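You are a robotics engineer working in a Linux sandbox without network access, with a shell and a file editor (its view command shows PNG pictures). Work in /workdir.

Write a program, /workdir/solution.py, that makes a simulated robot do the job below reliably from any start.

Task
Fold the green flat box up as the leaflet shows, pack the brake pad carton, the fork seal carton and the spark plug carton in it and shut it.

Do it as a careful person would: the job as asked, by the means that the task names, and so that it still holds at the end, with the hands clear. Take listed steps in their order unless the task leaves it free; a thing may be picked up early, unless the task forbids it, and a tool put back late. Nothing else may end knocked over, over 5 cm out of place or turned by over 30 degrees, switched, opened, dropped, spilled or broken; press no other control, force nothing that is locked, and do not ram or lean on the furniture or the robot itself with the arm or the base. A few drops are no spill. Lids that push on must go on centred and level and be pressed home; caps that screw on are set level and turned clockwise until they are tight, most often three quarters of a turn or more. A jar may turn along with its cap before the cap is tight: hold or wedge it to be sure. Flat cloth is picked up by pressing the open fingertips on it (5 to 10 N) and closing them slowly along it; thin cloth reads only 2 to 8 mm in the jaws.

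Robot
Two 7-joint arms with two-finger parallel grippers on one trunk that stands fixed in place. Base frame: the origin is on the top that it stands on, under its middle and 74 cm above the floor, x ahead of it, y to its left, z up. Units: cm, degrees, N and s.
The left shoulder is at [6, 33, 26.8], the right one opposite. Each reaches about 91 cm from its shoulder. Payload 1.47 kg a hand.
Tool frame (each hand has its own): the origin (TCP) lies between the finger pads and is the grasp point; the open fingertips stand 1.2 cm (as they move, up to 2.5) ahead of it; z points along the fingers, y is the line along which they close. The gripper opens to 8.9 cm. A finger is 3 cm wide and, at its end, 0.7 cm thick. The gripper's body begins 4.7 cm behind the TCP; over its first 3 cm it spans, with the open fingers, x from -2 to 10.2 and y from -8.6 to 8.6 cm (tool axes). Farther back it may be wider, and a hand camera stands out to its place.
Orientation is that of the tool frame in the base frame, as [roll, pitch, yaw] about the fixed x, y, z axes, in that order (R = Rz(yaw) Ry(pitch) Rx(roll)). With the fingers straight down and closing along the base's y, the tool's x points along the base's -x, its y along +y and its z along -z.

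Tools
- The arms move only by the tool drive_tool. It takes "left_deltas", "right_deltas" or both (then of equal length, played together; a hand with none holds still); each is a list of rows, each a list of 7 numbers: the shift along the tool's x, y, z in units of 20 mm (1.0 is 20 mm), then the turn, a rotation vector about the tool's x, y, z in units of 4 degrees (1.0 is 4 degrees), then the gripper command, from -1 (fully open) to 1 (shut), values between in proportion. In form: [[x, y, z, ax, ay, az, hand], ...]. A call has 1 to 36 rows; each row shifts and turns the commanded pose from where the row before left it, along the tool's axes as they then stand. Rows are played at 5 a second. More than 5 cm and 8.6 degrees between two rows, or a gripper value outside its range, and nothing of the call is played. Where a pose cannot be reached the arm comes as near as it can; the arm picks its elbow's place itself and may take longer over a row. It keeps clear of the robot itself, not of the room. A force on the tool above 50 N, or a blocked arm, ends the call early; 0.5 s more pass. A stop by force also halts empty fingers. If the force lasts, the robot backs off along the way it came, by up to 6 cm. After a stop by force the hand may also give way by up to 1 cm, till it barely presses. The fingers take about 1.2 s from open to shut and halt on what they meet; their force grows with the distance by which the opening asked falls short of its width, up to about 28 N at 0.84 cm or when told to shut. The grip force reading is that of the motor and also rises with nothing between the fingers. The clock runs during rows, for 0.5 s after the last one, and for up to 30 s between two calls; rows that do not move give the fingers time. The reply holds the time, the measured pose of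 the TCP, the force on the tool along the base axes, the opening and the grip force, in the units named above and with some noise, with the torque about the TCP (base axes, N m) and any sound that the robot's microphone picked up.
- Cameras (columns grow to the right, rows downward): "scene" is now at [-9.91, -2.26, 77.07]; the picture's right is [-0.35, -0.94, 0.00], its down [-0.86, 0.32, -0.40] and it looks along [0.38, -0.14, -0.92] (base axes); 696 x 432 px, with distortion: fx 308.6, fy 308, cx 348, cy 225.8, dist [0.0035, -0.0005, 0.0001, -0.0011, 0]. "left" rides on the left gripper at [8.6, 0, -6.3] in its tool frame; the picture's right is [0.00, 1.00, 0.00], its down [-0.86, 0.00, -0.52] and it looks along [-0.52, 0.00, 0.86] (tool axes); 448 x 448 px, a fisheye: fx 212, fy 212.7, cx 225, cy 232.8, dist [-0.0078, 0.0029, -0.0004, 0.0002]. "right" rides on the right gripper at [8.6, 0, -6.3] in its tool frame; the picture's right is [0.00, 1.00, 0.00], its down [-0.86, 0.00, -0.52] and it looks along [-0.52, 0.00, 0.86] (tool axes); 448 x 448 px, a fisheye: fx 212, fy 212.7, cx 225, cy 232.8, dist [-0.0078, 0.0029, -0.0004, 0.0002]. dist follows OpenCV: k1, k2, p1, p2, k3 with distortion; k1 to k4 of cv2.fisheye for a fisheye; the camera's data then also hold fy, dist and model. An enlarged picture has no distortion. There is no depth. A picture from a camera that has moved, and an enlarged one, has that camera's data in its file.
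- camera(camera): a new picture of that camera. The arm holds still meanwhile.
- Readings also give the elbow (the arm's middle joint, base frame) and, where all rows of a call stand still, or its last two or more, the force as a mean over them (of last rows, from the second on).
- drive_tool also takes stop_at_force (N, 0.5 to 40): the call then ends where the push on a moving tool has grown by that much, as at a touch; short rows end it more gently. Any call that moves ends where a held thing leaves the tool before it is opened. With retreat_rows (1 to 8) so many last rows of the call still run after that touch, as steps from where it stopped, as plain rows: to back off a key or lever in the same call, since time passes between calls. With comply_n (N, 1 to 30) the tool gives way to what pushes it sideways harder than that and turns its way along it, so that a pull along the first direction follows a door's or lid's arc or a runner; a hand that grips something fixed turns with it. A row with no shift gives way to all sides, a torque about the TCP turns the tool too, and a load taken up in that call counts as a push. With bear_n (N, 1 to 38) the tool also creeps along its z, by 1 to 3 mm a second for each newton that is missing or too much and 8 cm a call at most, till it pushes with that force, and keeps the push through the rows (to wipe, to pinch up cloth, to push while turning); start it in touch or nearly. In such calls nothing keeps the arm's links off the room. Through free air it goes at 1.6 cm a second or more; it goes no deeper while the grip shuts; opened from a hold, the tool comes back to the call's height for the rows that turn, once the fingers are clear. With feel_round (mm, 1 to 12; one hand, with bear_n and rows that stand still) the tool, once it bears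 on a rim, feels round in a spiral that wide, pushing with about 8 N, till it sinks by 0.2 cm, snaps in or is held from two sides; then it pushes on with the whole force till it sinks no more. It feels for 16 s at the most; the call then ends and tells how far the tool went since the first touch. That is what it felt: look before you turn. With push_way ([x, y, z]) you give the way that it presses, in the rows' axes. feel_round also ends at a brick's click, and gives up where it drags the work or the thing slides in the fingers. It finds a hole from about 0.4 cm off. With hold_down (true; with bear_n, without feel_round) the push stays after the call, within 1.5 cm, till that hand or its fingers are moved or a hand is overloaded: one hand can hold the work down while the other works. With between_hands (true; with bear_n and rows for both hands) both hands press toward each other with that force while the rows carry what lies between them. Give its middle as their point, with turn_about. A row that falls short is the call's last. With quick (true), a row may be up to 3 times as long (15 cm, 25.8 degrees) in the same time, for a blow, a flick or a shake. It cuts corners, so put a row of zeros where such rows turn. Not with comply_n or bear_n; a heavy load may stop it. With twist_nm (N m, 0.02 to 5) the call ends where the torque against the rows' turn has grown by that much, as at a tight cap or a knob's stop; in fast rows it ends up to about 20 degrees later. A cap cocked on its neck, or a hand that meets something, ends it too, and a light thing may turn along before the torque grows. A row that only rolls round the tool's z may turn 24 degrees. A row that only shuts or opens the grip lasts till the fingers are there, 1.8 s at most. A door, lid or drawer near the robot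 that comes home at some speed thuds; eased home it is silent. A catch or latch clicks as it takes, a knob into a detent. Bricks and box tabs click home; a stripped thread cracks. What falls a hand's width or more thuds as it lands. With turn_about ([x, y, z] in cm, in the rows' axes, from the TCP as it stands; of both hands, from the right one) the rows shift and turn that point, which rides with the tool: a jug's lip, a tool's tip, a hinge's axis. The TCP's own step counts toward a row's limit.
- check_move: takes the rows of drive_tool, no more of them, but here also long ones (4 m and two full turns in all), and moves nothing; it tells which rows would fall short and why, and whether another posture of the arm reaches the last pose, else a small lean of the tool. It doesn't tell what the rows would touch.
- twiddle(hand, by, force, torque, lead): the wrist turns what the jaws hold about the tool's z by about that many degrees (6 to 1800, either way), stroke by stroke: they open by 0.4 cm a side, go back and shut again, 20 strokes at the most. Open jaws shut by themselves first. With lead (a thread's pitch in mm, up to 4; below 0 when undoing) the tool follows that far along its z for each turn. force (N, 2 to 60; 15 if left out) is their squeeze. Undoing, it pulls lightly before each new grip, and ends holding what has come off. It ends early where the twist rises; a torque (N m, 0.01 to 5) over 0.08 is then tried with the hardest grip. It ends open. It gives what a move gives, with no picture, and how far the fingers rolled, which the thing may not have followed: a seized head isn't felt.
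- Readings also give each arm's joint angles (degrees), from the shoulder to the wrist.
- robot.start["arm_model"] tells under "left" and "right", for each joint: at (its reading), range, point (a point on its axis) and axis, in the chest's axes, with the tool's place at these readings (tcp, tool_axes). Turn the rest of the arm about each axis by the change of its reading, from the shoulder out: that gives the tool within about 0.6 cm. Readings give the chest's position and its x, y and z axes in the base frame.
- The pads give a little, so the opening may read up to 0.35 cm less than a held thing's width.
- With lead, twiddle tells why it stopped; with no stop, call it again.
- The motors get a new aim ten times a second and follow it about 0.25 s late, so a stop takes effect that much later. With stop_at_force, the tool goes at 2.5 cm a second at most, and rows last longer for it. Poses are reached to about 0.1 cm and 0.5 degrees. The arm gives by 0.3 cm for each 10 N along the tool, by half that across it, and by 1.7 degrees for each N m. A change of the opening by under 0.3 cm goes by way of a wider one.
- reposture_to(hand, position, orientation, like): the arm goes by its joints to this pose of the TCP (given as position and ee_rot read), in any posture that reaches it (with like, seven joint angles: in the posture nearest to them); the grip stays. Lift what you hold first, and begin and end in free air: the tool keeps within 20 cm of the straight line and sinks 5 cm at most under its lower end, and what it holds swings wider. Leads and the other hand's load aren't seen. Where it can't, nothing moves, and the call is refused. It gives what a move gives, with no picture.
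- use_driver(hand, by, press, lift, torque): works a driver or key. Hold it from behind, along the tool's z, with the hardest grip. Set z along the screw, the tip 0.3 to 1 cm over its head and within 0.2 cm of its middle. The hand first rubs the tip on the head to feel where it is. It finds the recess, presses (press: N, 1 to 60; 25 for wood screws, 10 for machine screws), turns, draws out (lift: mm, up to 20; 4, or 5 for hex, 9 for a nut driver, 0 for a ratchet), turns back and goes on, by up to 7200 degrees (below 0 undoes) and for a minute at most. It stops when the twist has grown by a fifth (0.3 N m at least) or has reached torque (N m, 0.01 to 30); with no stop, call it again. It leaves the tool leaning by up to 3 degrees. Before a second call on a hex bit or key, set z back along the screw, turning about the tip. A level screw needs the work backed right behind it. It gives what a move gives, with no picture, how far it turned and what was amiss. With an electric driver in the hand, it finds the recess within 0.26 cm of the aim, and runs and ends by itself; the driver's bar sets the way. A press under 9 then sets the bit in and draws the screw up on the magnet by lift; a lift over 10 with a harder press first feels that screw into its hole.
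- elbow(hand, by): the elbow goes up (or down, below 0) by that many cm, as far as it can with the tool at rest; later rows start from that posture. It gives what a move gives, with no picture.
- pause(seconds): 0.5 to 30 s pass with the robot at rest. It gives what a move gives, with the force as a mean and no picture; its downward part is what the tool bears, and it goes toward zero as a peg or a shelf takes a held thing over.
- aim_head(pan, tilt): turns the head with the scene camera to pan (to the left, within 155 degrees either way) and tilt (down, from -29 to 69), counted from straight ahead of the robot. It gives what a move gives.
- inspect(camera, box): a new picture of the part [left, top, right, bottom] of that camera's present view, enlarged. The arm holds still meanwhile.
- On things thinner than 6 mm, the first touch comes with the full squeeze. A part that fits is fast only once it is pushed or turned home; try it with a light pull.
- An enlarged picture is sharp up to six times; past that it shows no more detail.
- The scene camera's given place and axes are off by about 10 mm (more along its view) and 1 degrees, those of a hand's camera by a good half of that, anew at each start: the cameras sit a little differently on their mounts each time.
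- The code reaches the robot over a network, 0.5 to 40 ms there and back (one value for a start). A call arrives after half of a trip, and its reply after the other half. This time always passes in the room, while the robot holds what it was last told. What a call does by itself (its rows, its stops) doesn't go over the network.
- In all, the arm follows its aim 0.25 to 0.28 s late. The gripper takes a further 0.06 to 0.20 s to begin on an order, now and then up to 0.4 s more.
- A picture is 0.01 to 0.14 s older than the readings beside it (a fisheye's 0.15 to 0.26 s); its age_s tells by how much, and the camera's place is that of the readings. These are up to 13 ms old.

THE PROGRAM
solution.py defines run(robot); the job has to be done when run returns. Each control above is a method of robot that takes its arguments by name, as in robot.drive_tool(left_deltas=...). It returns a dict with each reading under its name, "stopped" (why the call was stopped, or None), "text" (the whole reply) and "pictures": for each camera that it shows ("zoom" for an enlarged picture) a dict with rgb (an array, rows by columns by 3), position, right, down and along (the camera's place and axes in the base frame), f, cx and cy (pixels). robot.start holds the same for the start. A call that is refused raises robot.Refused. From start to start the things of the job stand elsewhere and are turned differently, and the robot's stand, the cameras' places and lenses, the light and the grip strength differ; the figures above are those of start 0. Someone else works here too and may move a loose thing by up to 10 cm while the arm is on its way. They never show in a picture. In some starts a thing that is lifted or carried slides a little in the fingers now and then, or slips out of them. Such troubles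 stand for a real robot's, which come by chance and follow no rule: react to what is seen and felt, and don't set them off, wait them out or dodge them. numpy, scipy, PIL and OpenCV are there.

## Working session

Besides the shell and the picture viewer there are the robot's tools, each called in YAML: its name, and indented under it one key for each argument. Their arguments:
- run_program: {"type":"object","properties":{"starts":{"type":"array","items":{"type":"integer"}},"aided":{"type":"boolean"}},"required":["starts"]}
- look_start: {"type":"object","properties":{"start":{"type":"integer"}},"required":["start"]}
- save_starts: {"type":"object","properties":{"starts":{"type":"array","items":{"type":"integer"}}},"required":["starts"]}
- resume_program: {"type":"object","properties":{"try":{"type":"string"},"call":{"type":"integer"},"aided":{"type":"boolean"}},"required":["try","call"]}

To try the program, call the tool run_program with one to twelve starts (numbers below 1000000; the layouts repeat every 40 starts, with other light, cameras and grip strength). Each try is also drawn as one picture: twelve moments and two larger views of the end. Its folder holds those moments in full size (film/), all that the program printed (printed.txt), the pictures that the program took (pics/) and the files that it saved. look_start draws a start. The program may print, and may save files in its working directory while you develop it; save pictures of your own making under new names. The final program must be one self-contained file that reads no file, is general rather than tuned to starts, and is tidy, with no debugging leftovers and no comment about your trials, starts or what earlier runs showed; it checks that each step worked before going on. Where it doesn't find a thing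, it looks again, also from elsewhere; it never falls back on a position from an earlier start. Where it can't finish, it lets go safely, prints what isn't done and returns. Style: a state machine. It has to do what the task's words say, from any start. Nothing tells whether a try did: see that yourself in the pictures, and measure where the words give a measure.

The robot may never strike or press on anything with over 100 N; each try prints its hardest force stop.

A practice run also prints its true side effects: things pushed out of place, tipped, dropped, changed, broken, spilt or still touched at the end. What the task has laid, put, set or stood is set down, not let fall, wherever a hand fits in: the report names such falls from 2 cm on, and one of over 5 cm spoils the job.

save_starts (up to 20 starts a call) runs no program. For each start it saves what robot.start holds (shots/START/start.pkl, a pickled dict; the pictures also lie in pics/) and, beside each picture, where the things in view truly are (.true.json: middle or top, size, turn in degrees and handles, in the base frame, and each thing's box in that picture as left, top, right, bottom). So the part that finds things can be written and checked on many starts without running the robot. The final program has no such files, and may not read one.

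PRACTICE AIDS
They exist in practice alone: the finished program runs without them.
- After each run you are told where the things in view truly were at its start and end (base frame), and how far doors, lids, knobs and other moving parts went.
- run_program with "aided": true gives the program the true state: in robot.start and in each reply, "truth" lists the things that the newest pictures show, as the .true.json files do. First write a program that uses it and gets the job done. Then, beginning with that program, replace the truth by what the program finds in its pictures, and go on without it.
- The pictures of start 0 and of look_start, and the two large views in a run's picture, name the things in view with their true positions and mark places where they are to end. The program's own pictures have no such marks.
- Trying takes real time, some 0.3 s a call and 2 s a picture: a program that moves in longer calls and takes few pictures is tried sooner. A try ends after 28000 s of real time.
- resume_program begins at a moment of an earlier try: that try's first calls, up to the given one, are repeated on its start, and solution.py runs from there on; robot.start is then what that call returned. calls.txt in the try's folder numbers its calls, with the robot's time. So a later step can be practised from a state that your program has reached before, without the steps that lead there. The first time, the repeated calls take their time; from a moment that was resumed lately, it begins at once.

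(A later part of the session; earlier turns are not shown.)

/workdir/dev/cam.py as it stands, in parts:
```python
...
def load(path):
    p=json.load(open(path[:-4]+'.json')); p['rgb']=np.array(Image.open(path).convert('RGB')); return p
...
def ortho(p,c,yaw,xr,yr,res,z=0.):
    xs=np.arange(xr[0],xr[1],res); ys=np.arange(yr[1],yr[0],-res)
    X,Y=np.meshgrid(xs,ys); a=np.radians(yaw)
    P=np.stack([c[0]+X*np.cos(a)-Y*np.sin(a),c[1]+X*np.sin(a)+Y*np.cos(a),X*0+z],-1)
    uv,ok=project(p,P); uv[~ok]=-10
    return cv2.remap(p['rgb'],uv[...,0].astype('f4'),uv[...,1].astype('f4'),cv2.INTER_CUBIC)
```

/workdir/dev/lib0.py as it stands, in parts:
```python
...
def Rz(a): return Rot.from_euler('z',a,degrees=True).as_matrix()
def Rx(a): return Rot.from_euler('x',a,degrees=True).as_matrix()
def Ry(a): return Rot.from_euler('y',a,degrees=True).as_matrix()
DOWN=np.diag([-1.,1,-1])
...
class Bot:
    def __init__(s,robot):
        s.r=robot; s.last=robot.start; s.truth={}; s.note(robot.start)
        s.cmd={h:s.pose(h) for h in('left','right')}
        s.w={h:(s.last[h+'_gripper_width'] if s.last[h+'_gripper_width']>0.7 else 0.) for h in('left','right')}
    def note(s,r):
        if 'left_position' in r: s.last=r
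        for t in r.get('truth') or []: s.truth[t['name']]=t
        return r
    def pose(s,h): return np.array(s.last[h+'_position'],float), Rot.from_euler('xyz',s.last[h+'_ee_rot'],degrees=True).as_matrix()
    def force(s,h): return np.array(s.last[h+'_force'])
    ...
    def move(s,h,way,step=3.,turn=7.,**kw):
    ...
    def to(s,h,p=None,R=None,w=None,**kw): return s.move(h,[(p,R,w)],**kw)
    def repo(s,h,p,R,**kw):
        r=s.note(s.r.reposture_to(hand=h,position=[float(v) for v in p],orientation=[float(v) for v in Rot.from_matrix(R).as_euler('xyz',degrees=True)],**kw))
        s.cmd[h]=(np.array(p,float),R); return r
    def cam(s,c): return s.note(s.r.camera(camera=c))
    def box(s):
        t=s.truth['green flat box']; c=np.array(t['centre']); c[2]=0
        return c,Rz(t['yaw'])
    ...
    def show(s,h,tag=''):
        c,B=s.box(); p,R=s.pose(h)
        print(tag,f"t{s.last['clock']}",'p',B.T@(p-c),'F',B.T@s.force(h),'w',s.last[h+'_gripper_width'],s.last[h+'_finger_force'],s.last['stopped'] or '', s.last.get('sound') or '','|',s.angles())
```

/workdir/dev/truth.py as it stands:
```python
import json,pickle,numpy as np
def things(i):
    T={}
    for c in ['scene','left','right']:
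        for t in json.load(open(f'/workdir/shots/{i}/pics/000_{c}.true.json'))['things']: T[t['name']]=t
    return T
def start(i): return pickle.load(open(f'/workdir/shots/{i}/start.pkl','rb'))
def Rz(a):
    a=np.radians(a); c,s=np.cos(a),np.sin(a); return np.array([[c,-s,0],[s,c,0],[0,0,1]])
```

```bash
cd /workdir; head -1 runs/006_start8/printed.txt | cut -c330-; python3 - <<'E'
import re
s=open('dev/lib0.py').read()
s=s.replace("s.last['stopped'] or ''","(s.last['stopped'] or '')[:70]")
s+='''
TIPW=[0,1,3,5,7,8.9]; TIPL=[2.43,2.5,2.5,2.29,1.88,1.21]
def tiplen(w): return float(np.interp(w,TIPW,TIPL))
CT=np.column_stack([[0,1,0],[-0.856,0,-0.517],[-0.517,0,0.856]])
def cam_pose(cpos, look, down_hint):
    cpos=np.array(cpos,float)
    look=np.array(look,float)-cpos; look/=np.linalg.norm(look)
    right=np.cross(down_hint,look); right/=np.linalg.norm(right)
    C=np.column_stack([right,np.cross(look,right),look])
    R=Rot.from_matrix(C@np.linalg.inv(CT)).as_matrix()
    return cpos-R@np.array([8.6,0,-6.3]), R
def tip_pose(tip,R,w,side):
    """TCP place that puts the inner tip edge of the finger on the tool's side*y at tip."""
    return np.array(tip)-R@np.array([0,side*w/2,tiplen(w)])
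'''
open('dev/lib0.py','w').write(s)
E
cat > dev/e2.py <<'E'
def run(robot):
    b=Bot(robot); h='right'; c,B=b.box()
    W=lambda x,y,z: c+B@np.array([x,y,z])
    p,R=cam_pose(W(0,4,34),W(0,4,0),B@[1,0,0])
    b.repo(h,p,R); r=b.cam(h)
    for bx in ([124,140,224,240],[224,140,324,240],[124,230,224,330],[224,230,324,330]): robot.inspect(camera=h,box=bx)
    r=b.cam(h); print([t['name'] for t in r['truth']])
    # tool y along box +Y is B@DOWN; want tool y along box X
    R0=B@Rz(90)@DOWN   # tool y = -X
    b.repo(h,W(12,0,10),R0); b.show(h,'over'); print(b.last['right_joint angles'])
    # right side: inner finger is tool +y side
    def P(ang,w,z=0.3,x=9.4):
        R=B@Ry(-ang)@Rz(90)@DOWN
        return tip_pose(W(x,0,z),R,w,1),R,w
    b.move(h,[P(-2.4,6,1.5)]); b.show(h,'pre')
    b.move(h,[P(-2.4,6,0.15)],step=0.3); b.show(h,'down')
    b.move(h,[P(-2.6,5.4,0.15)]); b.show(h,'close')
    b.move(h,[P(-2.6,4.9,0.15)]); b.show(h,'close')
    for a in (3,10,20,30,40):
        b.move(h,[P(a,4.8,0.15)],turn=3); b.show(h,f'lift {a}')
    b.move(h,[P(40,6,0.15)]); b.show(h,'open')
    b.note(robot.pause(seconds=3)); b.show(h,'wait')
    b.move(h,[P(40,6,6)]); b.show(h,'up')
E
cat dev/lib0.py dev/e2.py > solution.py
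```

```text
ht joints allow a turn about the tool's z of", 'chest position', 'chest axes', 'head pan, tilt', 'truth', 'pictures']) dict_keys([]) 3.724221706390381
```

run_program:
  starts: [8]
  aided: true

```text
start 8: the program ran to its end; ended at 22 s after 20 calls; force stops 0; side effects: none; picture: runs/007_start8/film.png
truly, at the start (base frame, cm): green flat box middle [45.3, -57.2, 0.2], turned -42.0 degrees; brake pad carton middle [38.1, -23.2, 1.1], turned 88.0 degrees; green flat box inside top [45.4, -57.1, 0.3], turned -42.0 degrees; fork seal carton middle [49.4, -25.4, 1.0], turned -25.0 degrees; spark plug carton middle [31.3, -40.5, 1.2], turned 74.0 degrees; green flat box inner wall middle [34.6, -69.1, 0.2], turned to 0.0 degrees (shut 90.0, open 0.0); green flat box left front ear middle [29.2, -57.1, 0.2], turned to -0.0 degrees (shut 90.0, open 0.0); green flat box wall top middle [36.4, -67.1, 0.2], turned to -0.0 degrees (shut 90.0, open 0.0); green flat box front wall middle [38.2, -65.1, 0.2], turned to -0.0 degrees (shut 90.0, open 0.0); box leaflet middle [75.3, -17.6, 13.3], turned -45.0 degrees; green flat box left lid wing middle [51.1, -34.3, 0.2], turned to 0.0 degrees (shut 90.0, open 0.0); green flat box left side middle [36.3, -49.1, 0.2], turned to 0.0 degrees (shut 90.0, open 0.0); green flat box right front ear middle [47.0, -73.3, 0.2], turned to -0.0 degrees (shut 90.0, open 0.0); green flat box left back ear middle [43.4, -41.3, 0.2], turned to 0.0 degrees (shut 90.0, open 0.0); green flat box lid flap middle [65.6, -34.8, 0.2], turned to 0.0 degrees (shut 90.0, open 0.0)
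truly, at the end (base frame, cm): green flat box middle [45.6, -57.5, 0.2], turned -42.0 degrees; brake pad carton middle [38.1, -23.2, 1.1], turned 88.0 degrees; green flat box inside top [45.7, -57.3, 0.3], turned -42.0 degrees; fork seal carton middle [49.4, -25.4, 1.0], turned -25.0 degrees; spark plug carton middle [31.3, -40.5, 1.2], turned 74.0 degrees; green flat box right side middle [54.6, -65.5, 0.2], turned to 0.2 degrees (shut 90.0, open 0.0); green flat box right back ear middle [61.6, -57.7, 0.2], turned to 0.0 degrees (shut 90.0, open 0.0); green flat box right front ear middle [47.4, -73.5, 0.2], turned to -0.0 degrees (shut 90.0, open 0.0); green flat box front wall middle [38.5, -65.3, 0.2], turned to 0.0 degrees (shut 90.0, open 0.0); green flat box back wall middle [52.6, -49.6, 0.2], turned to -0.0 degrees (shut 90.0, open 0.0); green flat box wall top middle [36.7, -67.4, 0.2], turned to -0.0 degrees (shut 90.0, open 0.0); green flat box inner wall middle [34.9, -69.4, 0.2], turned to -0.0 degrees (shut 90.0, open 0.0); green flat box right lid wing middle [67.8, -49.2, 0.2], turned to 0.0 degrees (shut 90.0, open 0.0); green flat box left side middle [36.6, -49.4, 0.2], turned to -0.0 degrees (shut 90.0, open 0.0); green flat box lid middle [59.3, -42.1, 0.2], turned to 0.0 degrees (shut 90.0, open 0.0); green flat box left back ear middle [43.6, -41.6, 0.2], turned to 0.0 degrees (shut 90.0, open 0.0)
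truly, parts that move: green flat box inner wall turns from 90 (shut) to 0 (open) degrees: 0 at the start, 0 to 0 on the way, -0 at the end; green flat box left front ear turns from 90 (shut) to 0 (open) degrees: -0 at the start, -0 to -0 on the way, -0 at the end; green flat box wall top turns from 90 (shut) to 0 (open) degrees: -0 at the start, -0 to -0 on the way, -0 at the end; green flat box front wall turns from 90 (shut) to 0 (open) degrees: -0 at the start, -0 to -0 on the way, 0 at the end; green flat box left lid wing turns from 90 (shut) to 0 (open) degrees: 0 at the start, 0 to 0 on the way, 0 at the end; green flat box left side turns from 90 (shut) to 0 (open) degrees: 0 at the start, 0 to 0 on the way, -0 at the end; green flat box right front ear turns from 90 (shut) to 0 (open) degrees: -0 at the start, -0 to -0 on the way, -0 at the end; green flat box left back ear turns from 90 (shut) to 0 (open) degrees: 0 at the start, 0 to 0 on the way, 0 at the end
['green flat box', 'brake pad carton', 'green flat box inside', 'fork seal carton', 'spark plug carton', 'green flat box back wall', 'green flat box right side', 'green flat box right back ear', 'green flat box front wall', 'green flat box left side', 'green flat box right front ear', 'green flat box lid', 'green flat box left back ear', 'green flat box wall top', 'green flat box right lid wing', 'green flat box inner wall']
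over t4.9 p [12.04 -0.02 10.01] F [ 0.43  0.12 -0.8 ] w 8.89 0.0   | box [45.3, -57.2, 0.2] yaw -42.0 tilt 0 
[-21.2, 29.8, -14.7, 99.3, 9.3, 52.2, 92.2]
pre t6.2 p [12.48 -0.02  3.6 ] F [-0.34  0.23  0.1 ] w 5.94 0.1   | box [45.3, -57.2, 0.2] yaw -42.0 tilt 0 
down t7.8 p [12.49  0.03  2.28] F [-0.82 -0.74  2.2 ] w 6.03 1.0   | box [45.3, -57.2, 0.2] yaw -42.0 tilt 0 
close t8.5 p [12.14  0.    2.4 ] F [0.45 0.4  1.4 ] w 5.4 0.0   | box [45.4, -57.3, 0.2] yaw -42.0 tilt 0 
close t9.8 p [12.09 -0.02  2.48] F [ 0.91 -0.26  1.9 ] w 4.92 0.6   | box [45.2, -57.2, 0.2] yaw -42.0 tilt 0 
lift 3 t11.3 p [11.72  0.03  2.78] F [0.04 0.85 1.9 ] w 4.8 0.0   | box [45.2, -57.2, 0.2] yaw -42.0 tilt 0 
lift 10 t12.4 p [11.49 -0.01  3.05] F [-1.21 -0.15  4.4 ] w 4.8 0.8   | box [45.2, -57.2, 0.2] yaw -42.0 tilt 0 
lift 20 t13.8 p [10.71  0.01  3.31] F [-1.74 -0.76  4.3 ] w 4.88 0.3   | box [45.3, -57.3, 0.2] yaw -42.0 tilt 0 
lift 30 t15.1 p [10.09  0.04  3.52] F [ 0.33 -0.51  2.3 ] w 4.83 0.1   | box [45.4, -57.4, 0.2] yaw -42.0 tilt 0 
lift 40 t16.5 p [9.36 0.03 3.58] F [-1.37 -0.42  4.7 ] w 4.85 0.1   | box [45.5, -57.4, 0.2] yaw -42.0 tilt 0 
open t17.8 p [9.81 0.06 3.73] F [ 0.56 -0.03  3.4 ] w 6.01 0.0   | box [45.6, -57.5, 0.2] yaw -42.0 tilt 0 
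wait t21.3 p [9.81 0.06 3.73] F [-1.4   0.22  3.8 ] w 6.01 0.0   | box [45.6, -57.5, 0.2] yaw -42.0 tilt 0 
up t22.4 p [ 9.89 -0.03  9.46] F [-0.04  0.5   1.3 ] w 5.99 0.0   | box [45.6, -57.5, 0.2] yaw -42.0 tilt 0
```

```bash
cd /workdir; ls runs/007_start8/pics/*.png; python3 - <<'E'
import sys; sys.path.insert(0,'/workdir/dev')
from truth import *; from cam import *; from mont import mont
import glob
T=things(8); b=T['green flat box']
res=0.04
def grid(im):
    for x in range(-15,16,5):
        u=int(round((x+18)/res)); cv2.line(im,(u,0),(u,12),(255,0,255),1); cv2.putText(im,str(x),(u,25),0,0.4,(255,0,255))
    for y in range(-20,36,5):
        v=int(round((35-y)/res)); cv2.line(im,(0,v),(12,v),(255,0,255),1); cv2.putText(im,str(y),(14,v),0,0.4,(255,0,255))
    return im
p=load('runs/007_start8/pics/002_right.png')
a=ortho(p,b['centre'],b['yaw'],(-18,18),(-21,35),res,0.3)
acc=np.zeros_like(a)
for f in sorted(glob.glob('runs/007_start8/pics/*zoom.png')):
    o=ortho(load(f),b['centre'],b['yaw'],(-18,18),(-21,35),res,0.3)
    m=cv2.erode((o.sum(2)>0).astype('u1'),np.ones((9,9)))>0; acc[m]=o[m]
Image.fromarray(np.hstack([grid(a),grid(acc)])).save('view/m.png')
E
```

```text
runs/007_start8/pics/000_left.png
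runs/007_start8/pics/000_right.png
runs/007_start8/pics/000_scene.png
runs/007_start8/pics/002_right.png
runs/007_start8/pics/003_zoom.png
runs/007_start8/pics/004_zoom.png
runs/007_start8/pics/005_zoom.png
runs/007_start8/pics/006_zoom.png
runs/007_start8/pics/007_right.png
```

View /workdir/view/m.png

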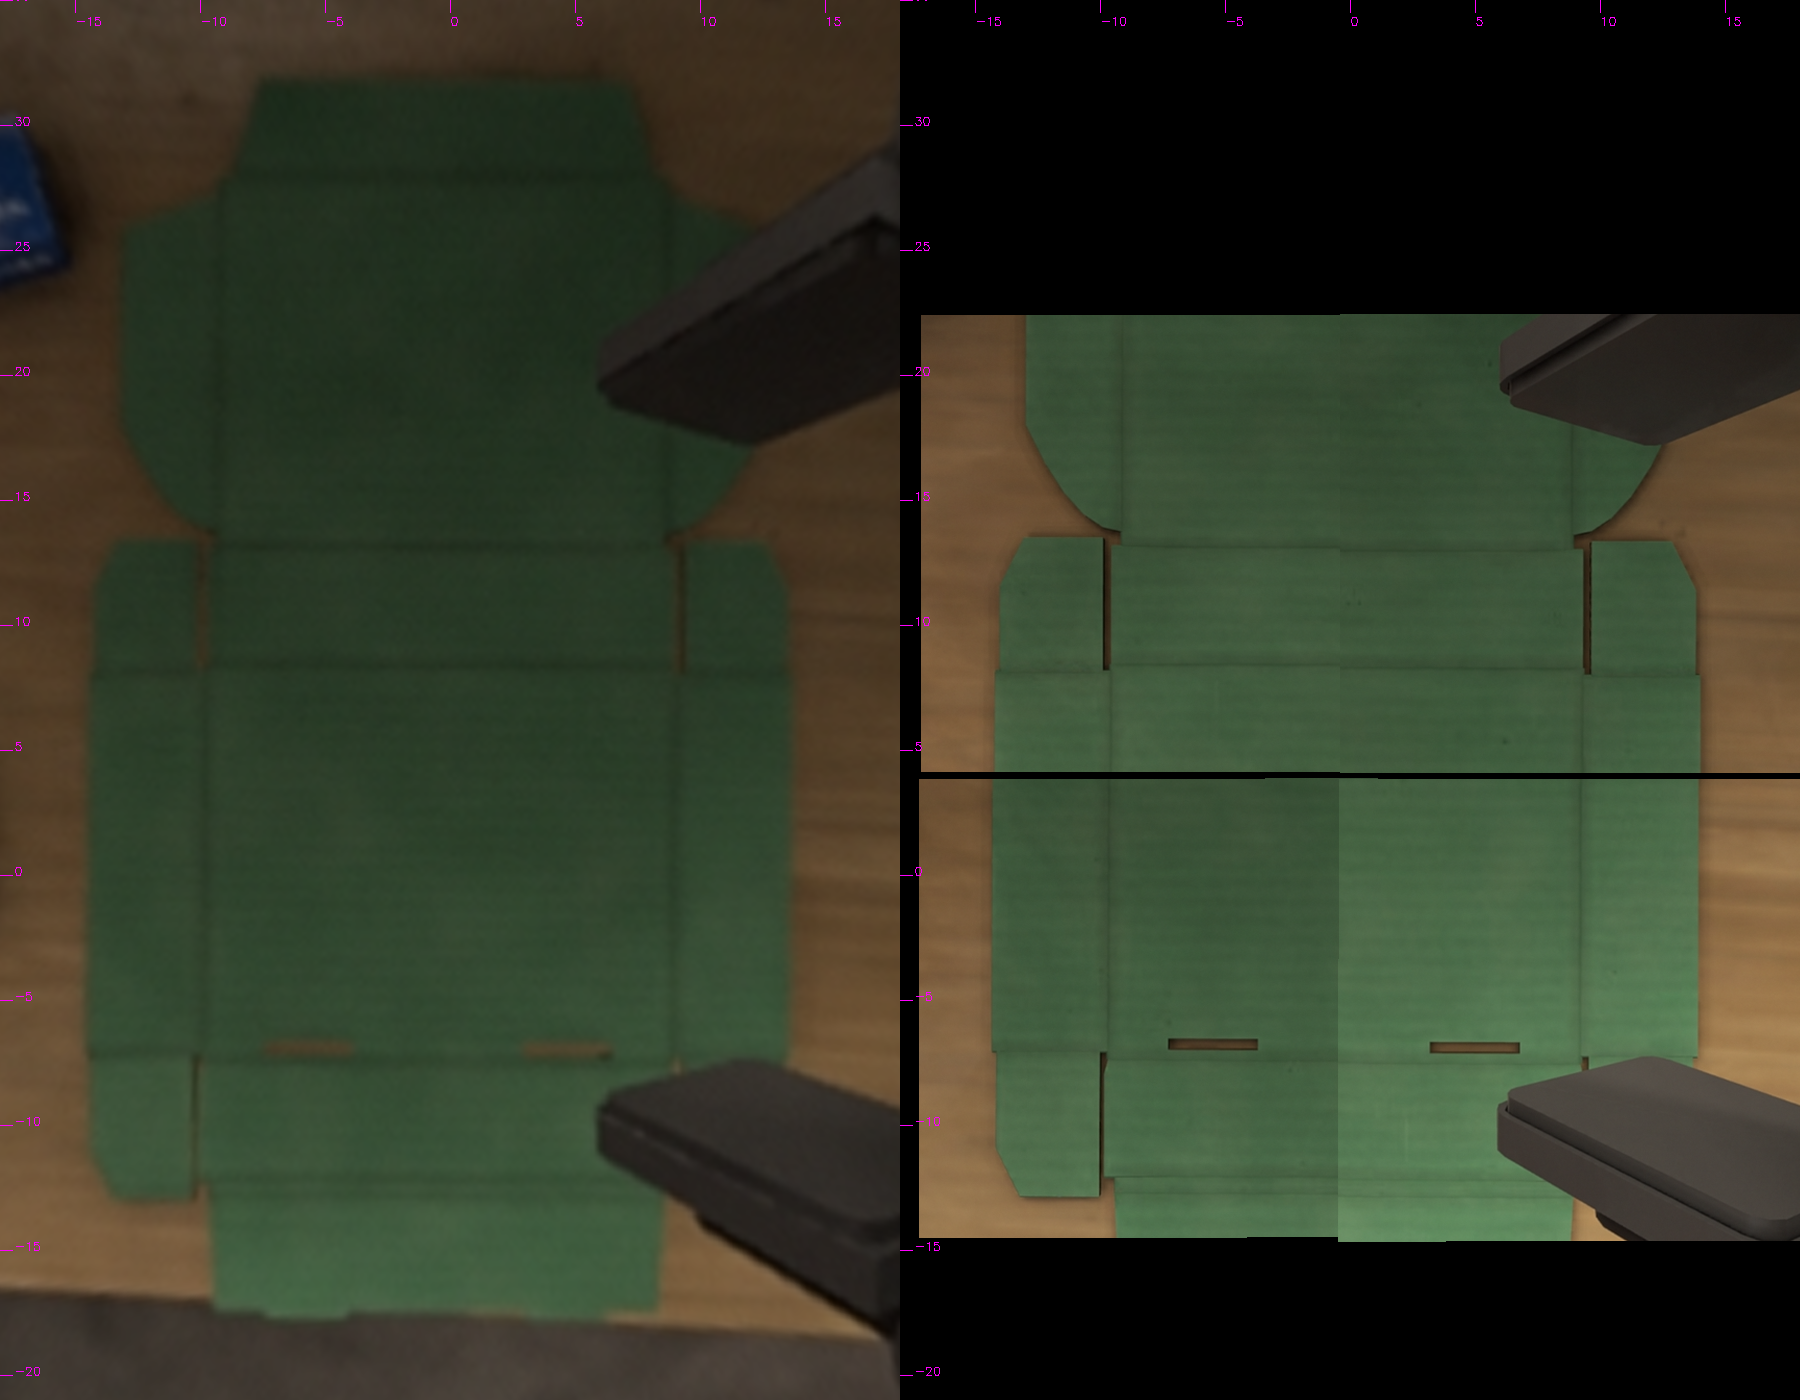

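```bash
cd /workdir; cat > dev/e2.py <<'E'
def run(robot):
    b=Bot(robot); h='right'; c,B=b.box()
    W=lambda x,y,z: c+B@np.array([x,y,z])
    p,R=cam_pose(W(-2,4,40),W(-2,4,0),B@[0,1,0])
    b.repo(h,p,R); r=b.cam(h); print(len(r['truth']))
    R0=B@Rz(90)@DOWN   # tool y = -X
    b.repo(h,W(12,0,10),R0); b.show(h,'over'); print(b.last['right_joint angles'])
    def P(ang,w,z=0.3,x=9.4):
        R=B@Ry(-ang)@Rz(90)@DOWN
        return tip_pose(W(x,0,z),R,w,1),R,w
    z=-0.05
    b.move(h,[P(-2,6,1.5)]); b.show(h,'pre')
    b.move(h,[P(-2,6,z)],step=0.3); b.show(h,'down')
    b.move(h,[P(-2.2,5.2,z)]); b.show(h,'close')
    b.move(h,[P(-2.2,4.4,z)]); b.show(h,'close')
    for a in (3,10,20,30,40):
        b.move(h,[P(a,4.4,z)],turn=3); b.show(h,f'lift {a}')
    b.move(h,[P(40,6,z)]); b.show(h,'open')
    b.note(robot.pause(seconds=3)); b.show(h,'wait')
    b.move(h,[P(40,6,6)]); b.show(h,'up')
    c,B=b.box()
    b.to(h,W(0,0,8),R0,8.9)
    for dz in (0.15,0.3,0.6):
        b.to(h,W(0,0,1.51-dz),step=1); b.show(h,'press')
        b.to(h,W(-2,0,1.51-dz),step=0.5); b.show(h,'drag y')
        b.to(h,W(-2,2,1.51-dz),step=0.5); b.show(h,'drag x')
        b.to(h,W(-2,2,4)); c,B=b.box(); b.to(h,W(0,0,4))
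E
cat dev/lib0.py dev/e2.py > solution.py
```

```text
(no output)
```

run_program:
  starts: [8]
  aided: true

```text
start 8: the program ran to its end; ended at 40 s after 31 calls; force stops 0; side effects: none; picture: runs/008_start8/film.png
truly, at the start (base frame, cm): green flat box middle [45.3, -57.2, 0.2], turned -42.0 degrees; brake pad carton middle [38.1, -23.2, 1.1], turned 88.0 degrees; green flat box inside top [45.4, -57.1, 0.3], turned -42.0 degrees; fork seal carton middle [49.4, -25.4, 1.0], turned -25.0 degrees; spark plug carton middle [31.3, -40.5, 1.2], turned 74.0 degrees; green flat box inner wall middle [34.6, -69.1, 0.2], turned to 0.0 degrees (shut 90.0, open 0.0); green flat box left front ear middle [29.2, -57.1, 0.2], turned to -0.0 degrees (shut 90.0, open 0.0); green flat box wall top middle [36.4, -67.1, 0.2], turned to -0.0 degrees (shut 90.0, open 0.0); green flat box front wall middle [38.2, -65.1, 0.2], turned to -0.0 degrees (shut 90.0, open 0.0); box leaflet middle [75.3, -17.6, 13.3], turned -45.0 degrees; green flat box left lid wing middle [51.1, -34.3, 0.2], turned to 0.0 degrees (shut 90.0, open 0.0); green flat box left side middle [36.3, -49.1, 0.2], turned to 0.0 degrees (shut 90.0, open 0.0); green flat box right front ear middle [47.0, -73.3, 0.2], turned to -0.0 degrees (shut 90.0, open 0.0); green flat box left back ear middle [43.4, -41.3, 0.2], turned to 0.0 degrees (shut 90.0, open 0.0); green flat box lid flap middle [65.6, -34.8, 0.2], turned to 0.0 degrees (shut 90.0, open 0.0)
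truly, at the end (base frame, cm): green flat box middle [46.1, -52.1, 0.2], turned -44.0 degrees; brake pad carton middle [38.1, -23.2, 1.1], turned 88.0 degrees; green flat box inside top [46.2, -52.0, 0.3], turned -44.0 degrees; fork seal carton middle [49.3, -25.3, 1.0], turned -25.0 degrees; spark plug carton middle [31.3, -40.5, 1.2], turned 74.0 degrees; green flat box back wall middle [53.5, -44.5, 0.2], turned to 0.0 degrees (shut 90.0, open 0.0); green flat box front wall middle [38.7, -59.7, 0.2], turned to 0.0 degrees (shut 90.0, open 0.0); green flat box left side middle [37.4, -43.7, 0.2], turned to 0.1 degrees (shut 90.0, open 0.0); green flat box right side middle [54.8, -60.5, 0.2], turned to 1.0 degrees (shut 90.0, open 0.0); green flat box wall top middle [36.8, -61.7, 0.2], turned to -0.0 degrees (shut 90.0, open 0.0); green flat box left back ear middle [44.8, -36.2, 0.2], turned to 0.2 degrees (shut 90.0, open 0.0); green flat box right back ear middle [62.1, -53.0, 0.2], turned to 0.0 degrees (shut 90.0, open 0.0); green flat box inner wall middle [35.0, -63.6, 0.2], turned to -0.0 degrees (shut 90.0, open 0.0); green flat box left front ear middle [30.0, -51.4, 0.2], turned to 0.0 degrees (shut 90.0, open 0.0); green flat box right front ear middle [47.3, -68.2, 0.2], turned to -0.0 degrees (shut 90.0, open 0.0); green flat box lid middle [60.5, -37.3, 0.2], turned to -0.0 degrees (shut 90.0, open 0.0)
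truly, parts that move: green flat box inner wall turns from 90 (shut) to 0 (open) degrees: 0 at the start, 0 to 0 on the way, -0 at the end; green flat box left front ear turns from 90 (shut) to 0 (open) degrees: -0 at the start, -0 to -0 on the way, 0 at the end; green flat box wall top turns from 90 (shut) to 0 (open) degrees: -0 at the start, -0 to -0 on the way, -0 at the end; green flat box front wall turns from 90 (shut) to 0 (open) degrees: -0 at the start, -0 to 0.1 on the way, 0 at the end; green flat box left lid wing turns from 90 (shut) to 0 (open) degrees: 0 at the start, 0 to 0 on the way, 0 at the end; green flat box left side turns from 90 (shut) to 0 (open) degrees: 0 at the start, 0 to 0.1 on the way, 0.1 at the end; green flat box right front ear turns from 90 (shut) to 0 (open) degrees: -0 at the start, -0 to -0 on the way, -0 at the end; green flat box left back ear turns from 90 (shut) to 0 (open) degrees: 0 at the start, 0 to 0.2 on the way, 0.2 at the end
99.0, 5.9, 52.2, 94.5]
pre t4.3 p [12.51 -0.01  3.65] F [-0.04 -0.71 -0.2 ] w 5.97 0.1   | box [45.3, -57.2, 0.2] yaw -42.0 tilt 0 
down t6.0 p [12.61 -0.    2.23] F [-1.46  0.43  6.9 ] w 6.07 3.1   | box [45.3, -57.2, 0.2] yaw -42.0 tilt 0 
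close t7.3 p [12.17  0.01  2.43] F [-0.02 -0.42  4.  ] w 5.22 0.7   | box [45.4, -57.3, 0.2] yaw -42.0 tilt 0 
close t8.6 p [12.26 -0.03  2.54] F [1.78 0.26 4.1 ] w 4.52 2.9   | box [45.1, -57.0, 0.2] yaw -42.0 tilt 0 RS=1
lift 3 t9.9 p [11.93  0.03  2.79] F [ 1.33 -0.28  1.5 ] w 4.43 0.1 stopped in row 2 (right hand): the held thing left the tool; the comma  | box [45.0, -57.0, 0.2] yaw -42.0 tilt 0 RS=1
lift 10 t11.0 p [11.54  0.01  2.96] F [-2.07 -0.39  7.5 ] w 4.43 1.4   | box [45.0, -57.0, 0.2] yaw -42.0 tilt 0 RS=1
lift 20 t12.4 p [10.82  0.04  3.1 ] F [-2.75 -1.13  5.2 ] w 4.48 1.6   | box [45.1, -57.1, 0.2] yaw -42.0 tilt 0 RS=1
lift 30 t13.7 p [10.01  0.05  3.06] F [-1.46 -0.91  3.5 ] w 4.48 0.3   | box [45.3, -57.3, 0.2] yaw -42.0 tilt 0 RS=1
lift 40 t15.1 p [9.46 0.05 3.29] F [0.35 1.26 3.4 ] w 4.42 0.0   | box [45.3, -57.3, 0.2] yaw -42.0 tilt 0 RS=1
open t16.0 p [10.22 -0.03  3.44] F [0.23 0.34 2.3 ] w 6.08 0.6   | box [45.3, -57.2, 0.2] yaw -42.0 tilt 0 RS=1
wait t19.6 p [10.27 -0.03  3.52] F [-0.77  0.25  4.5 ] w 6.08 0.1   | box [45.3, -57.2, 0.2] yaw -42.0 tilt 0 RS=1
up t20.7 p [10.33 -0.22  9.32] F [-0.28  0.01 -0.7 ] w 6.02 0.1   | box [45.3, -57.2, 0.2] yaw -42.0 tilt 0 RS=1
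press t24.4 p [-0.05 -0.    1.49] F [-2.18  0.33  4.8 ] w 8.95 0.3   | box [45.3, -57.2, 0.2] yaw -42.0 tilt 0 RS=1
drag y t25.8 p [-1.19 -0.03  1.51] F [1.99 0.21 4.  ] w 8.95 0.3   | box [44.8, -56.8, 0.2] yaw -43.0 tilt 0 RS=1
drag x t27.1 p [-1.19  0.5   1.49] F [-1.14 -4.21  8.2 ] w 8.96 1.5   | box [45.6, -55.8, 0.2] yaw -43.0 tilt 0 RS=1
press t29.8 p [ 0.08 -0.07  1.5 ] F [-2.15 -0.77  6.1 ] w 8.92 1.2   | box [45.7, -55.7, 0.2] yaw -43.0 tilt 0 RS=1
drag y t31.1 p [-0.97 -0.03  1.5 ] F [ 2.96 -0.24  4.6 ] w 8.92 1.4   | box [45.2, -55.2, 0.2] yaw -43.0 tilt 0 RS=1
drag x t32.5 p [-1.12  0.45  1.49] F [-0.6  -3.02  7.3 ] w 8.92 0.8   | box [46.1, -54.0, 0.2] yaw -43.0 tilt 0 RS=1
press t35.5 p [-0.07  0.17  1.47] F [-4.71 -3.3  14.1 ] w 8.93 0.9   | box [46.1, -54.0, 0.2] yaw -43.0 tilt 0 RS=1
drag y t36.9 p [-0.62  0.07  1.45] F [4.25 0.63 8.4 ] w 9.02 1.6   | box [45.4, -53.4, 0.2] yaw -44.0 tilt 0 RS=1
drag x t38.2 p [-0.61  0.47  1.31] F [ 0.5  -3.83 10.8 ] w 9.1 4.2   | box [46.1, -52.2, 0.2] yaw -44.0 tilt 0 RS=1
```

```bash
cd /workdir; cat > dev/e2.py <<'E'
def run(robot):
    b=Bot(robot); h='right'; c,B=b.box()
    W=lambda x,y,z: c+B@np.array([x,y,z])
    p,R=cam_pose(W(-2,4,40),W(-2,4,0),B@[0,1,0])
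    b.repo(h,p,R); r=b.cam(h); print(len(r['truth']))
    R0=B@Rz(90)@DOWN   # tool y = -X
    b.repo(h,W(0,0,10),R0)
    b.to(h,None,None,5)
    robot.inspect(camera=h,box=[130,250,230,350])
    # support function of the fingertip, on the floor panel
    for ax,ay in [(0,0),(10,0),(20,0),(35,0),(50,0),(0,10),(0,20),(0,30),(0,45),(0,-20),(0,-45),(20,30)]:
        R=R0@Rx(ax)@Ry(ay)
        pts=np.array([[x,y,2.29] for x in(-1.5,1.5) for y in (-3.2,-2.5,2.5,3.2)])
        low=-(pts@R.T)[:,2].min()
        b.to(h,W(0,0,low+0.3+2),R)
        b.to(h,W(0,0,low+0.3+0.4),R)
        b.to(h,W(0,0,low-0.3),step=0.05,stop_at_force=2.5)
        p,Rm=b.pose(h)
        print(ax,ay,'box-model tip z',round(p[2]+(pts@Rm.T)[:,2].min(),3),b.force(h),b.last['right_gripper_width'])
        b.to(h,W(0,0,low+0.3+2),R)
E
cat dev/lib0.py dev/e2.py > solution.py
```

```text
(no output)
```

run_program:
  starts: [8]
  aided: true

```text
start 8: the program ran to its end; ended at 77 s after 53 calls; force stops 0; side effects: none; picture: runs/009_start8/film.png
truly, at the start (base frame, cm): green flat box middle [45.3, -57.2, 0.2], turned -42.0 degrees; brake pad carton middle [38.1, -23.2, 1.1], turned 88.0 degrees; green flat box inside top [45.4, -57.1, 0.3], turned -42.0 degrees; fork seal carton middle [49.4, -25.4, 1.0], turned -25.0 degrees; spark plug carton middle [31.3, -40.5, 1.2], turned 74.0 degrees; green flat box inner wall middle [34.6, -69.1, 0.2], turned to 0.0 degrees (shut 90.0, open 0.0); green flat box left front ear middle [29.2, -57.1, 0.2], turned to -0.0 degrees (shut 90.0, open 0.0); green flat box wall top middle [36.4, -67.1, 0.2], turned to -0.0 degrees (shut 90.0, open 0.0); green flat box front wall middle [38.2, -65.1, 0.2], turned to -0.0 degrees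 (shut 90.0, open 0.0); box leaflet middle [75.3, -17.6, 13.3], turned -45.0 degrees; green flat box left lid wing middle [51.1, -34.3, 0.2], turned to 0.0 degrees (shut 90.0, open 0.0); green flat box left side middle [36.3, -49.1, 0.2], turned to 0.0 degrees (shut 90.0, open 0.0); green flat box right front ear middle [47.0, -73.3, 0.2], turned to -0.0 degrees (shut 90.0, open 0.0); green flat box left back ear middle [43.4, -41.3, 0.2], turned to 0.0 degrees (shut 90.0, open 0.0); green flat box lid flap middle [65.6, -34.8, 0.2], turned to 0.0 degrees (shut 90.0, open 0.0)
truly, at the end (base frame, cm): green flat box middle [45.3, -57.2, 0.2], turned -42.0 degrees; brake pad carton middle [38.1, -23.2, 1.1], turned 88.0 degrees; green flat box inside top [45.4, -57.1, 0.3], turned -42.0 degrees; fork seal carton middle [49.4, -25.4, 1.0], turned -25.0 degrees; spark plug carton middle [31.3, -40.5, 1.2], turned 74.0 degrees; green flat box back wall middle [52.4, -49.4, 0.2], turned to 0.0 degrees (shut 90.0, open 0.0); green flat box front wall middle [38.2, -65.1, 0.2], turned to 0.0 degrees (shut 90.0, open 0.0); green flat box left side middle [36.4, -49.1, 0.2], turned to 0.0 degrees (shut 90.0, open 0.0); green flat box right side middle [54.3, -65.3, 0.2], turned to 0.0 degrees (shut 90.0, open 0.0); green flat box wall top middle [36.4, -67.1, 0.2], turned to -0.0 degrees (shut 90.0, open 0.0); green flat box left back ear middle [43.4, -41.3, 0.2], turned to 0.0 degrees (shut 90.0, open 0.0); green flat box left front ear middle [29.2, -57.1, 0.2], turned to -0.0 degrees (shut 90.0, open 0.0); green flat box right back ear middle [61.3, -57.5, 0.2], turned to 0.0 degrees (shut 90.0, open 0.0); green flat box inner wall middle [34.6, -69.1, 0.2], turned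 to -0.0 degrees (shut 90.0, open 0.0); green flat box right front ear middle [47.1, -73.3, 0.2], turned to -0.0 degrees (shut 90.0, open 0.0); green flat box lid middle [59.1, -41.9, 0.2], turned to -0.0 degrees (shut 90.0, open 0.0)
truly, parts that move: green flat box inner wall turns from 90 (shut) to 0 (open) degrees: 0 at the start, 0 to 0 on the way, -0 at the end; green flat box left front ear turns from 90 (shut) to 0 (open) degrees: -0 at the start, -0 to -0 on the way, -0 at the end; green flat box wall top turns from 90 (shut) to 0 (open) degrees: -0 at the start, -0 to -0 on the way, -0 at the end; green flat box front wall turns from 90 (shut) to 0 (open) degrees: -0 at the start, -0 to -0 on the way, 0 at the end; green flat box left lid wing turns from 90 (shut) to 0 (open) degrees: 0 at the start, 0 to 0 on the way, 0 at the end; green flat box left side turns from 90 (shut) to 0 (open) degrees: 0 at the start, 0 to 0 on the way, 0 at the end; green flat box right front ear turns from 90 (shut) to 0 (open) degrees: -0 at the start, -0 to -0 on the way, -0 at the end; green flat box left back ear turns from 90 (shut) to 0 (open) degrees: 0 at the start, 0 to 0 on the way, 0 at the end
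16
0 0 box-model tip z 0.292 [-0.4  0.5  0.7] 4.97
10 0 box-model tip z 0.251 [0.  0.1 0.7] 4.99
20 0 box-model tip z 0.242 [0.1 0.6 0.1] 4.96
35 0 box-model tip z 0.199 [ 0.6 -0.4  0.8] 4.95
50 0 box-model tip z 0.335 [ 0.   0.1 -0.2] 4.95
0 10 box-model tip z 0.284 [-0.6  0.5  0.9] 5.0
0 20 box-model tip z 0.285 [-0.2  0.6  0.7] 5.0
0 30 box-model tip z 0.298 [-0.3  0.1  0.4] 5.0
0 45 box-model tip z 0.276 [-0.2 -0.4  1.5] 5.0
0 -20 box-model tip z 0.29 [0.2 0.2 1.2] 5.0
0 -45 box-model tip z 0.29 [-0.7  0.4  0.6] 5.0
20 30 box-model tip z 0.207 [ 0.1 -0.7  2.1] 4.95
```

```bash
cd /workdir; cat > dev/e2.py <<'E'
def run(robot):
    b=Bot(robot); h='right'; c,B=b.box()
    W=lambda x,y,z: c+B@np.array([x,y,z])
    p,R=cam_pose(W(-2,4,40),W(-2,4,0),B@[0,1,0])
    b.repo(h,p,R); r=b.cam(h); print(len(r['truth']))
    R0=B@Rz(90)@DOWN   # tool y = -X
    b.repo(h,W(12,0,10),R0)
    def P(ang,w,z,x):
        R=B@Ry(-ang)@Rz(90)@DOWN
        return tip_pose(W(x,0,z),R,w,1),R,w
    for name,x0,tilt0,z,seq in [
        ('A',7.5,-1.2,0.0,[(-1.2,6.9),(-1.2,6.5),(3,6.1),(9,5.7),(15,5.3),(20,4.9)]),
        ('B',6.5,-1.0,-0.15,[(-1,7.9),(-1,7.3),(-1,6.7),(6,6.1),(13,5.5),(20,4.9)])]:
        c,B=b.box(); w0=14.45-x0+0.5
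        b.move(h,[P(tilt0,w0,1.5,x0)]); b.show(h,name+' pre')
        b.move(h,[P(tilt0,w0,z,x0)],step=0.3); b.show(h,'down'); print(b.last['right_torque'])
        b.move(h,[P(a,w,z,x0) for a,w in seq],turn=8.5); b.show(h,'lift')
        b.move(h,[P(seq[-1][0],seq[-1][1]+2,z,x0)]); b.show(h,'open')
        b.move(h,[P(seq[-1][0],seq[-1][1]+2,6,x0)]); b.show(h,'up')
        if b.truth['green flat box right side']['now']>5: break
E
cat dev/lib0.py dev/e2.py > solution.py
```

```text
(no output)
```

run_program:
  starts: [8]
  aided: true

```text
start 8: the program ran to its end; ended at 18 s after 13 calls; force stops 0; side effects: none; picture: runs/010_start8/film.png
truly, at the start (base frame, cm): green flat box middle [45.3, -57.2, 0.2], turned -42.0 degrees; brake pad carton middle [38.1, -23.2, 1.1], turned 88.0 degrees; green flat box inside top [45.4, -57.1, 0.3], turned -42.0 degrees; fork seal carton middle [49.4, -25.4, 1.0], turned -25.0 degrees; spark plug carton middle [31.3, -40.5, 1.2], turned 74.0 degrees; green flat box inner wall middle [34.6, -69.1, 0.2], turned to 0.0 degrees (shut 90.0, open 0.0); green flat box left front ear middle [29.2, -57.1, 0.2], turned to -0.0 degrees (shut 90.0, open 0.0); green flat box wall top middle [36.4, -67.1, 0.2], turned to -0.0 degrees (shut 90.0, open 0.0); green flat box front wall middle [38.2, -65.1, 0.2], turned to -0.0 degrees (shut 90.0, open 0.0); box leaflet middle [75.3, -17.6, 13.3], turned -45.0 degrees; green flat box left lid wing middle [51.1, -34.3, 0.2], turned to 0.0 degrees (shut 90.0, open 0.0); green flat box left side middle [36.3, -49.1, 0.2], turned to 0.0 degrees (shut 90.0, open 0.0); green flat box right front ear middle [47.0, -73.3, 0.2], turned to -0.0 degrees (shut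 90.0, open 0.0); green flat box left back ear middle [43.4, -41.3, 0.2], turned to 0.0 degrees (shut 90.0, open 0.0); green flat box lid flap middle [65.6, -34.8, 0.2], turned to 0.0 degrees (shut 90.0, open 0.0)
truly, at the end (base frame, cm): green flat box middle [44.8, -56.9, 0.2], turned -42.0 degrees; brake pad carton middle [38.1, -23.2, 1.1], turned 88.0 degrees; green flat box inside top [45.0, -56.7, 0.3], turned -42.0 degrees; fork seal carton middle [49.4, -25.4, 1.0], turned -25.0 degrees; spark plug carton middle [31.3, -40.5, 1.2], turned 74.0 degrees; green flat box right side middle [53.7, -65.0, 0.2], turned to 0.0 degrees (shut 90.0, open 0.0); green flat box right back ear middle [60.8, -57.2, 0.2], turned to 0.1 degrees (shut 90.0, open 0.0); green flat box right front ear middle [46.5, -72.9, 0.2], turned to 0.1 degrees (shut 90.0, open 0.0); green flat box front wall middle [37.7, -64.7, 0.2], turned to 0.0 degrees (shut 90.0, open 0.0); green flat box back wall middle [52.0, -49.1, 0.2], turned to -0.0 degrees (shut 90.0, open 0.0); green flat box wall top middle [35.9, -66.7, 0.2], turned to -0.0 degrees (shut 90.0, open 0.0); green flat box inner wall middle [34.0, -68.7, 0.2], turned to -0.0 degrees (shut 90.0, open 0.0); green flat box right lid wing middle [67.1, -48.9, 0.2], turned to 0.0 degrees (shut 90.0, open 0.0); green flat box left side middle [35.9, -48.7, 0.2], turned to 0.0 degrees (shut 90.0, open 0.0); green flat box lid middle [58.8, -41.7, 0.2], turned to 0.0 degrees (shut 90.0, open 0.0); green flat box left back ear middle [43.0, -41.0, 0.2], turned to 0.1 degrees (shut 90.0, open 0.0)
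truly, parts that move: green flat box inner wall turns from 90 (shut) to 0 (open) degrees: 0 at the start, 0 to 0 on the way, -0 at the end; green flat box left front ear turns from 90 (shut) to 0 (open) degrees: -0 at the start, -0 to -0 on the way, -0 at the end; green flat box wall top turns from 90 (shut) to 0 (open) degrees: -0 at the start, -0 to -0 on the way, -0 at the end; green flat box front wall turns from 90 (shut) to 0 (open) degrees: -0 at the start, -0 to -0 on the way, 0 at the end; green flat box left lid wing turns from 90 (shut) to 0 (open) degrees: 0 at the start, 0 to 0 on the way, 0 at the end; green flat box left side turns from 90 (shut) to 0 (open) degrees: 0 at the start, 0 to 0 on the way, 0 at the end; green flat box right front ear turns from 90 (shut) to 0 (open) degrees: -0 at the start, -0 to 0.1 on the way, 0.1 at the end; green flat box left back ear turns from 90 (shut) to 0 (open) degrees: 0 at the start, 0 to 0.1 on the way, 0.1 at the end
16
A pre t6.0 p [11.31  0.01  3.35] F [-0.34  0.23  0.2 ] w 7.46 0.1   | box [45.3, -57.2, 0.2] yaw -42.0 tilt 0 
down t7.5 p [11.37  0.02  1.93] F [-0.6  -0.68  3.  ] w 7.55 1.5   | box [45.3, -57.2, 0.2] yaw -42.0 tilt 0 
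[0.07, 0.14, 0.03]
lift t9.3 p [ 9.25 -0.05  3.25] F [-0.14  1.35  2.8 ] w 4.92 0.0   | box [45.2, -57.1, 0.2] yaw -42.0 tilt 0 
open t10.3 p [10.2  -0.07  3.11] F [-1.29 -0.36  3.7 ] w 6.92 1.2   | box [45.1, -57.1, 0.2] yaw -42.0 tilt 0 
up t11.4 p [10.49  0.01  8.99] F [-0.25  0.58  0.5 ] w 6.8 0.0   | box [45.1, -57.1, 0.2] yaw -42.0 tilt 0 
B pre t12.7 p [10.78 -0.01  2.89] F [ 0.08  0.21 -0.2 ] w 8.47 0.0   | box [45.1, -57.1, 0.2] yaw -42.0 tilt 0 
down t14.4 p [10.78  0.04  1.54] F [-1.53 -0.84  4.  ] w 8.54 2.1   | box [45.2, -57.2, 0.2] yaw -42.0 tilt 0 
[0.11, 0.16, 0.01]
lift t16.2 p [ 8.47 -0.04  3.07] F [-0.26  0.44  2.9 ] w 4.93 0.1   | box [44.9, -56.9, 0.2] yaw -42.0 tilt 0 
open t17.1 p [ 9.48 -0.02  2.97] F [-1.69  0.09  4.6 ] w 7.01 1.0   | box [44.8, -56.9, 0.2] yaw -42.0 tilt 0 
up t18.4 p [ 9.49 -0.04  9.29] F [-0.13  0.15  0.4 ] w 6.89 0.0   | box [44.8, -56.9, 0.2] yaw -42.0 tilt 0
```

View /workdir/runs/009_start8/pics/005_zoom.png

```text
The path /workdir/runs/009_start8/pics/005_zoom.png does not exist. Please provide a valid path.
```

```bash
cd /workdir; python3 - <<'E'
s=open('dev/lib0.py').read()
s=s.replace("def tiplen(w): return float(np.interp(w,TIPW,TIPL))","def tiplen(w): return -2.98+np.sqrt(30.25-(w/2-0.9)**2)")
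s=s.replace("""        s.cmd={h""","""        s.log=print
        s.cmd={h""")
open('dev/lib0.py','w').write(s)
E
cat > dev/e2.py <<'E'
def run(robot):
    b=Bot(robot); h='right'; c,B=b.box()
    W=lambda x,y,z: c+B@np.array([x,y,z])
    p,R=cam_pose(W(-2,4,40),W(-2,4,0),B@[0,1,0])
    b.repo(h,p,R); r=b.cam(h)
    R0=B@Rz(90)@DOWN   # tool y = -X
    def err(tag):
        p,R=b.pose(h); q,Q=b.cmd[h]
        print(tag,b.last['clock'],'err',B.T@(p-q),np.degrees(B.T@Rot.from_matrix(R@Q.T).as_rotvec()),'F',B.T@b.force(h),'w',b.last['right_gripper_width'],b.last['right_finger_force'],(b.last['stopped'] or '')[:50],'RS',b.truth['green flat box right side']['now'],B.T@(b.box()[0]-c))
    b.repo(h,W(0,0,10),R0); err('repo')
    b.to(h,W(0,0,4),None,5); err('4')
    b.to(h,W(0,0,2.59-0.5),step=0.5); err('in .5')
    for i in range(2): b.note(robot.pause(seconds=1)); err('pause')
    for i in range(2): b.move(h,[(None,None,None)]*3); err('zero')
    b.to(h,W(0,0,2.59-0.8),step=0.5); err('in .8')
    b.move(h,[(None,None,None)]*3); err('zero')
    b.to(h,W(0,0,4)); err('4')
    b.move(h,[(None,None,None)]*3); err('zero')
    b.to(h,W(5,0,4)); err('x5')
    b.to(h,W(4.8,0,4)); err('x4.8')
    b.to(h,W(4.6,0,4)); err('x4.6')
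    b.to(h,W(4.6,0,3.8)); err('z-.2')
    b.to(h,W(4.6,0,4)); err('z+.2')
    def P(ang,w,z,x):
        R=B@Ry(-ang)@Rz(90)@DOWN
        return tip_pose(W(x,0,z),R,w,1),R,w
    x0=9.0; z=-0.5
    b.move(h,[P(-1.5,6,1.5,x0)]); err('pre')
    b.move(h,[P(-1.5,6,z,x0)],step=0.5); err('down'); print(b.last['right_torque'])
    for a,w in [(-1.5,5.6),(-1.5,5.2),(-1.5,4.8),(0,4.8),(2,4.8),(5,4.8),(10,4.8),(20,4.5)]:
        b.move(h,[P(a,w,z,x0)]); err(f'{a} {w}')
        p,R=b.pose(h); w=b.last['right_gripper_width']
        print('     tips',B.T@(p+R@[0,w/2,tiplen(w)]-c),B.T@(p+R@[0,-w/2,tiplen(w)]-c))
E
cat dev/lib0.py dev/e2.py > solution.py
```

```text
(no output)
```

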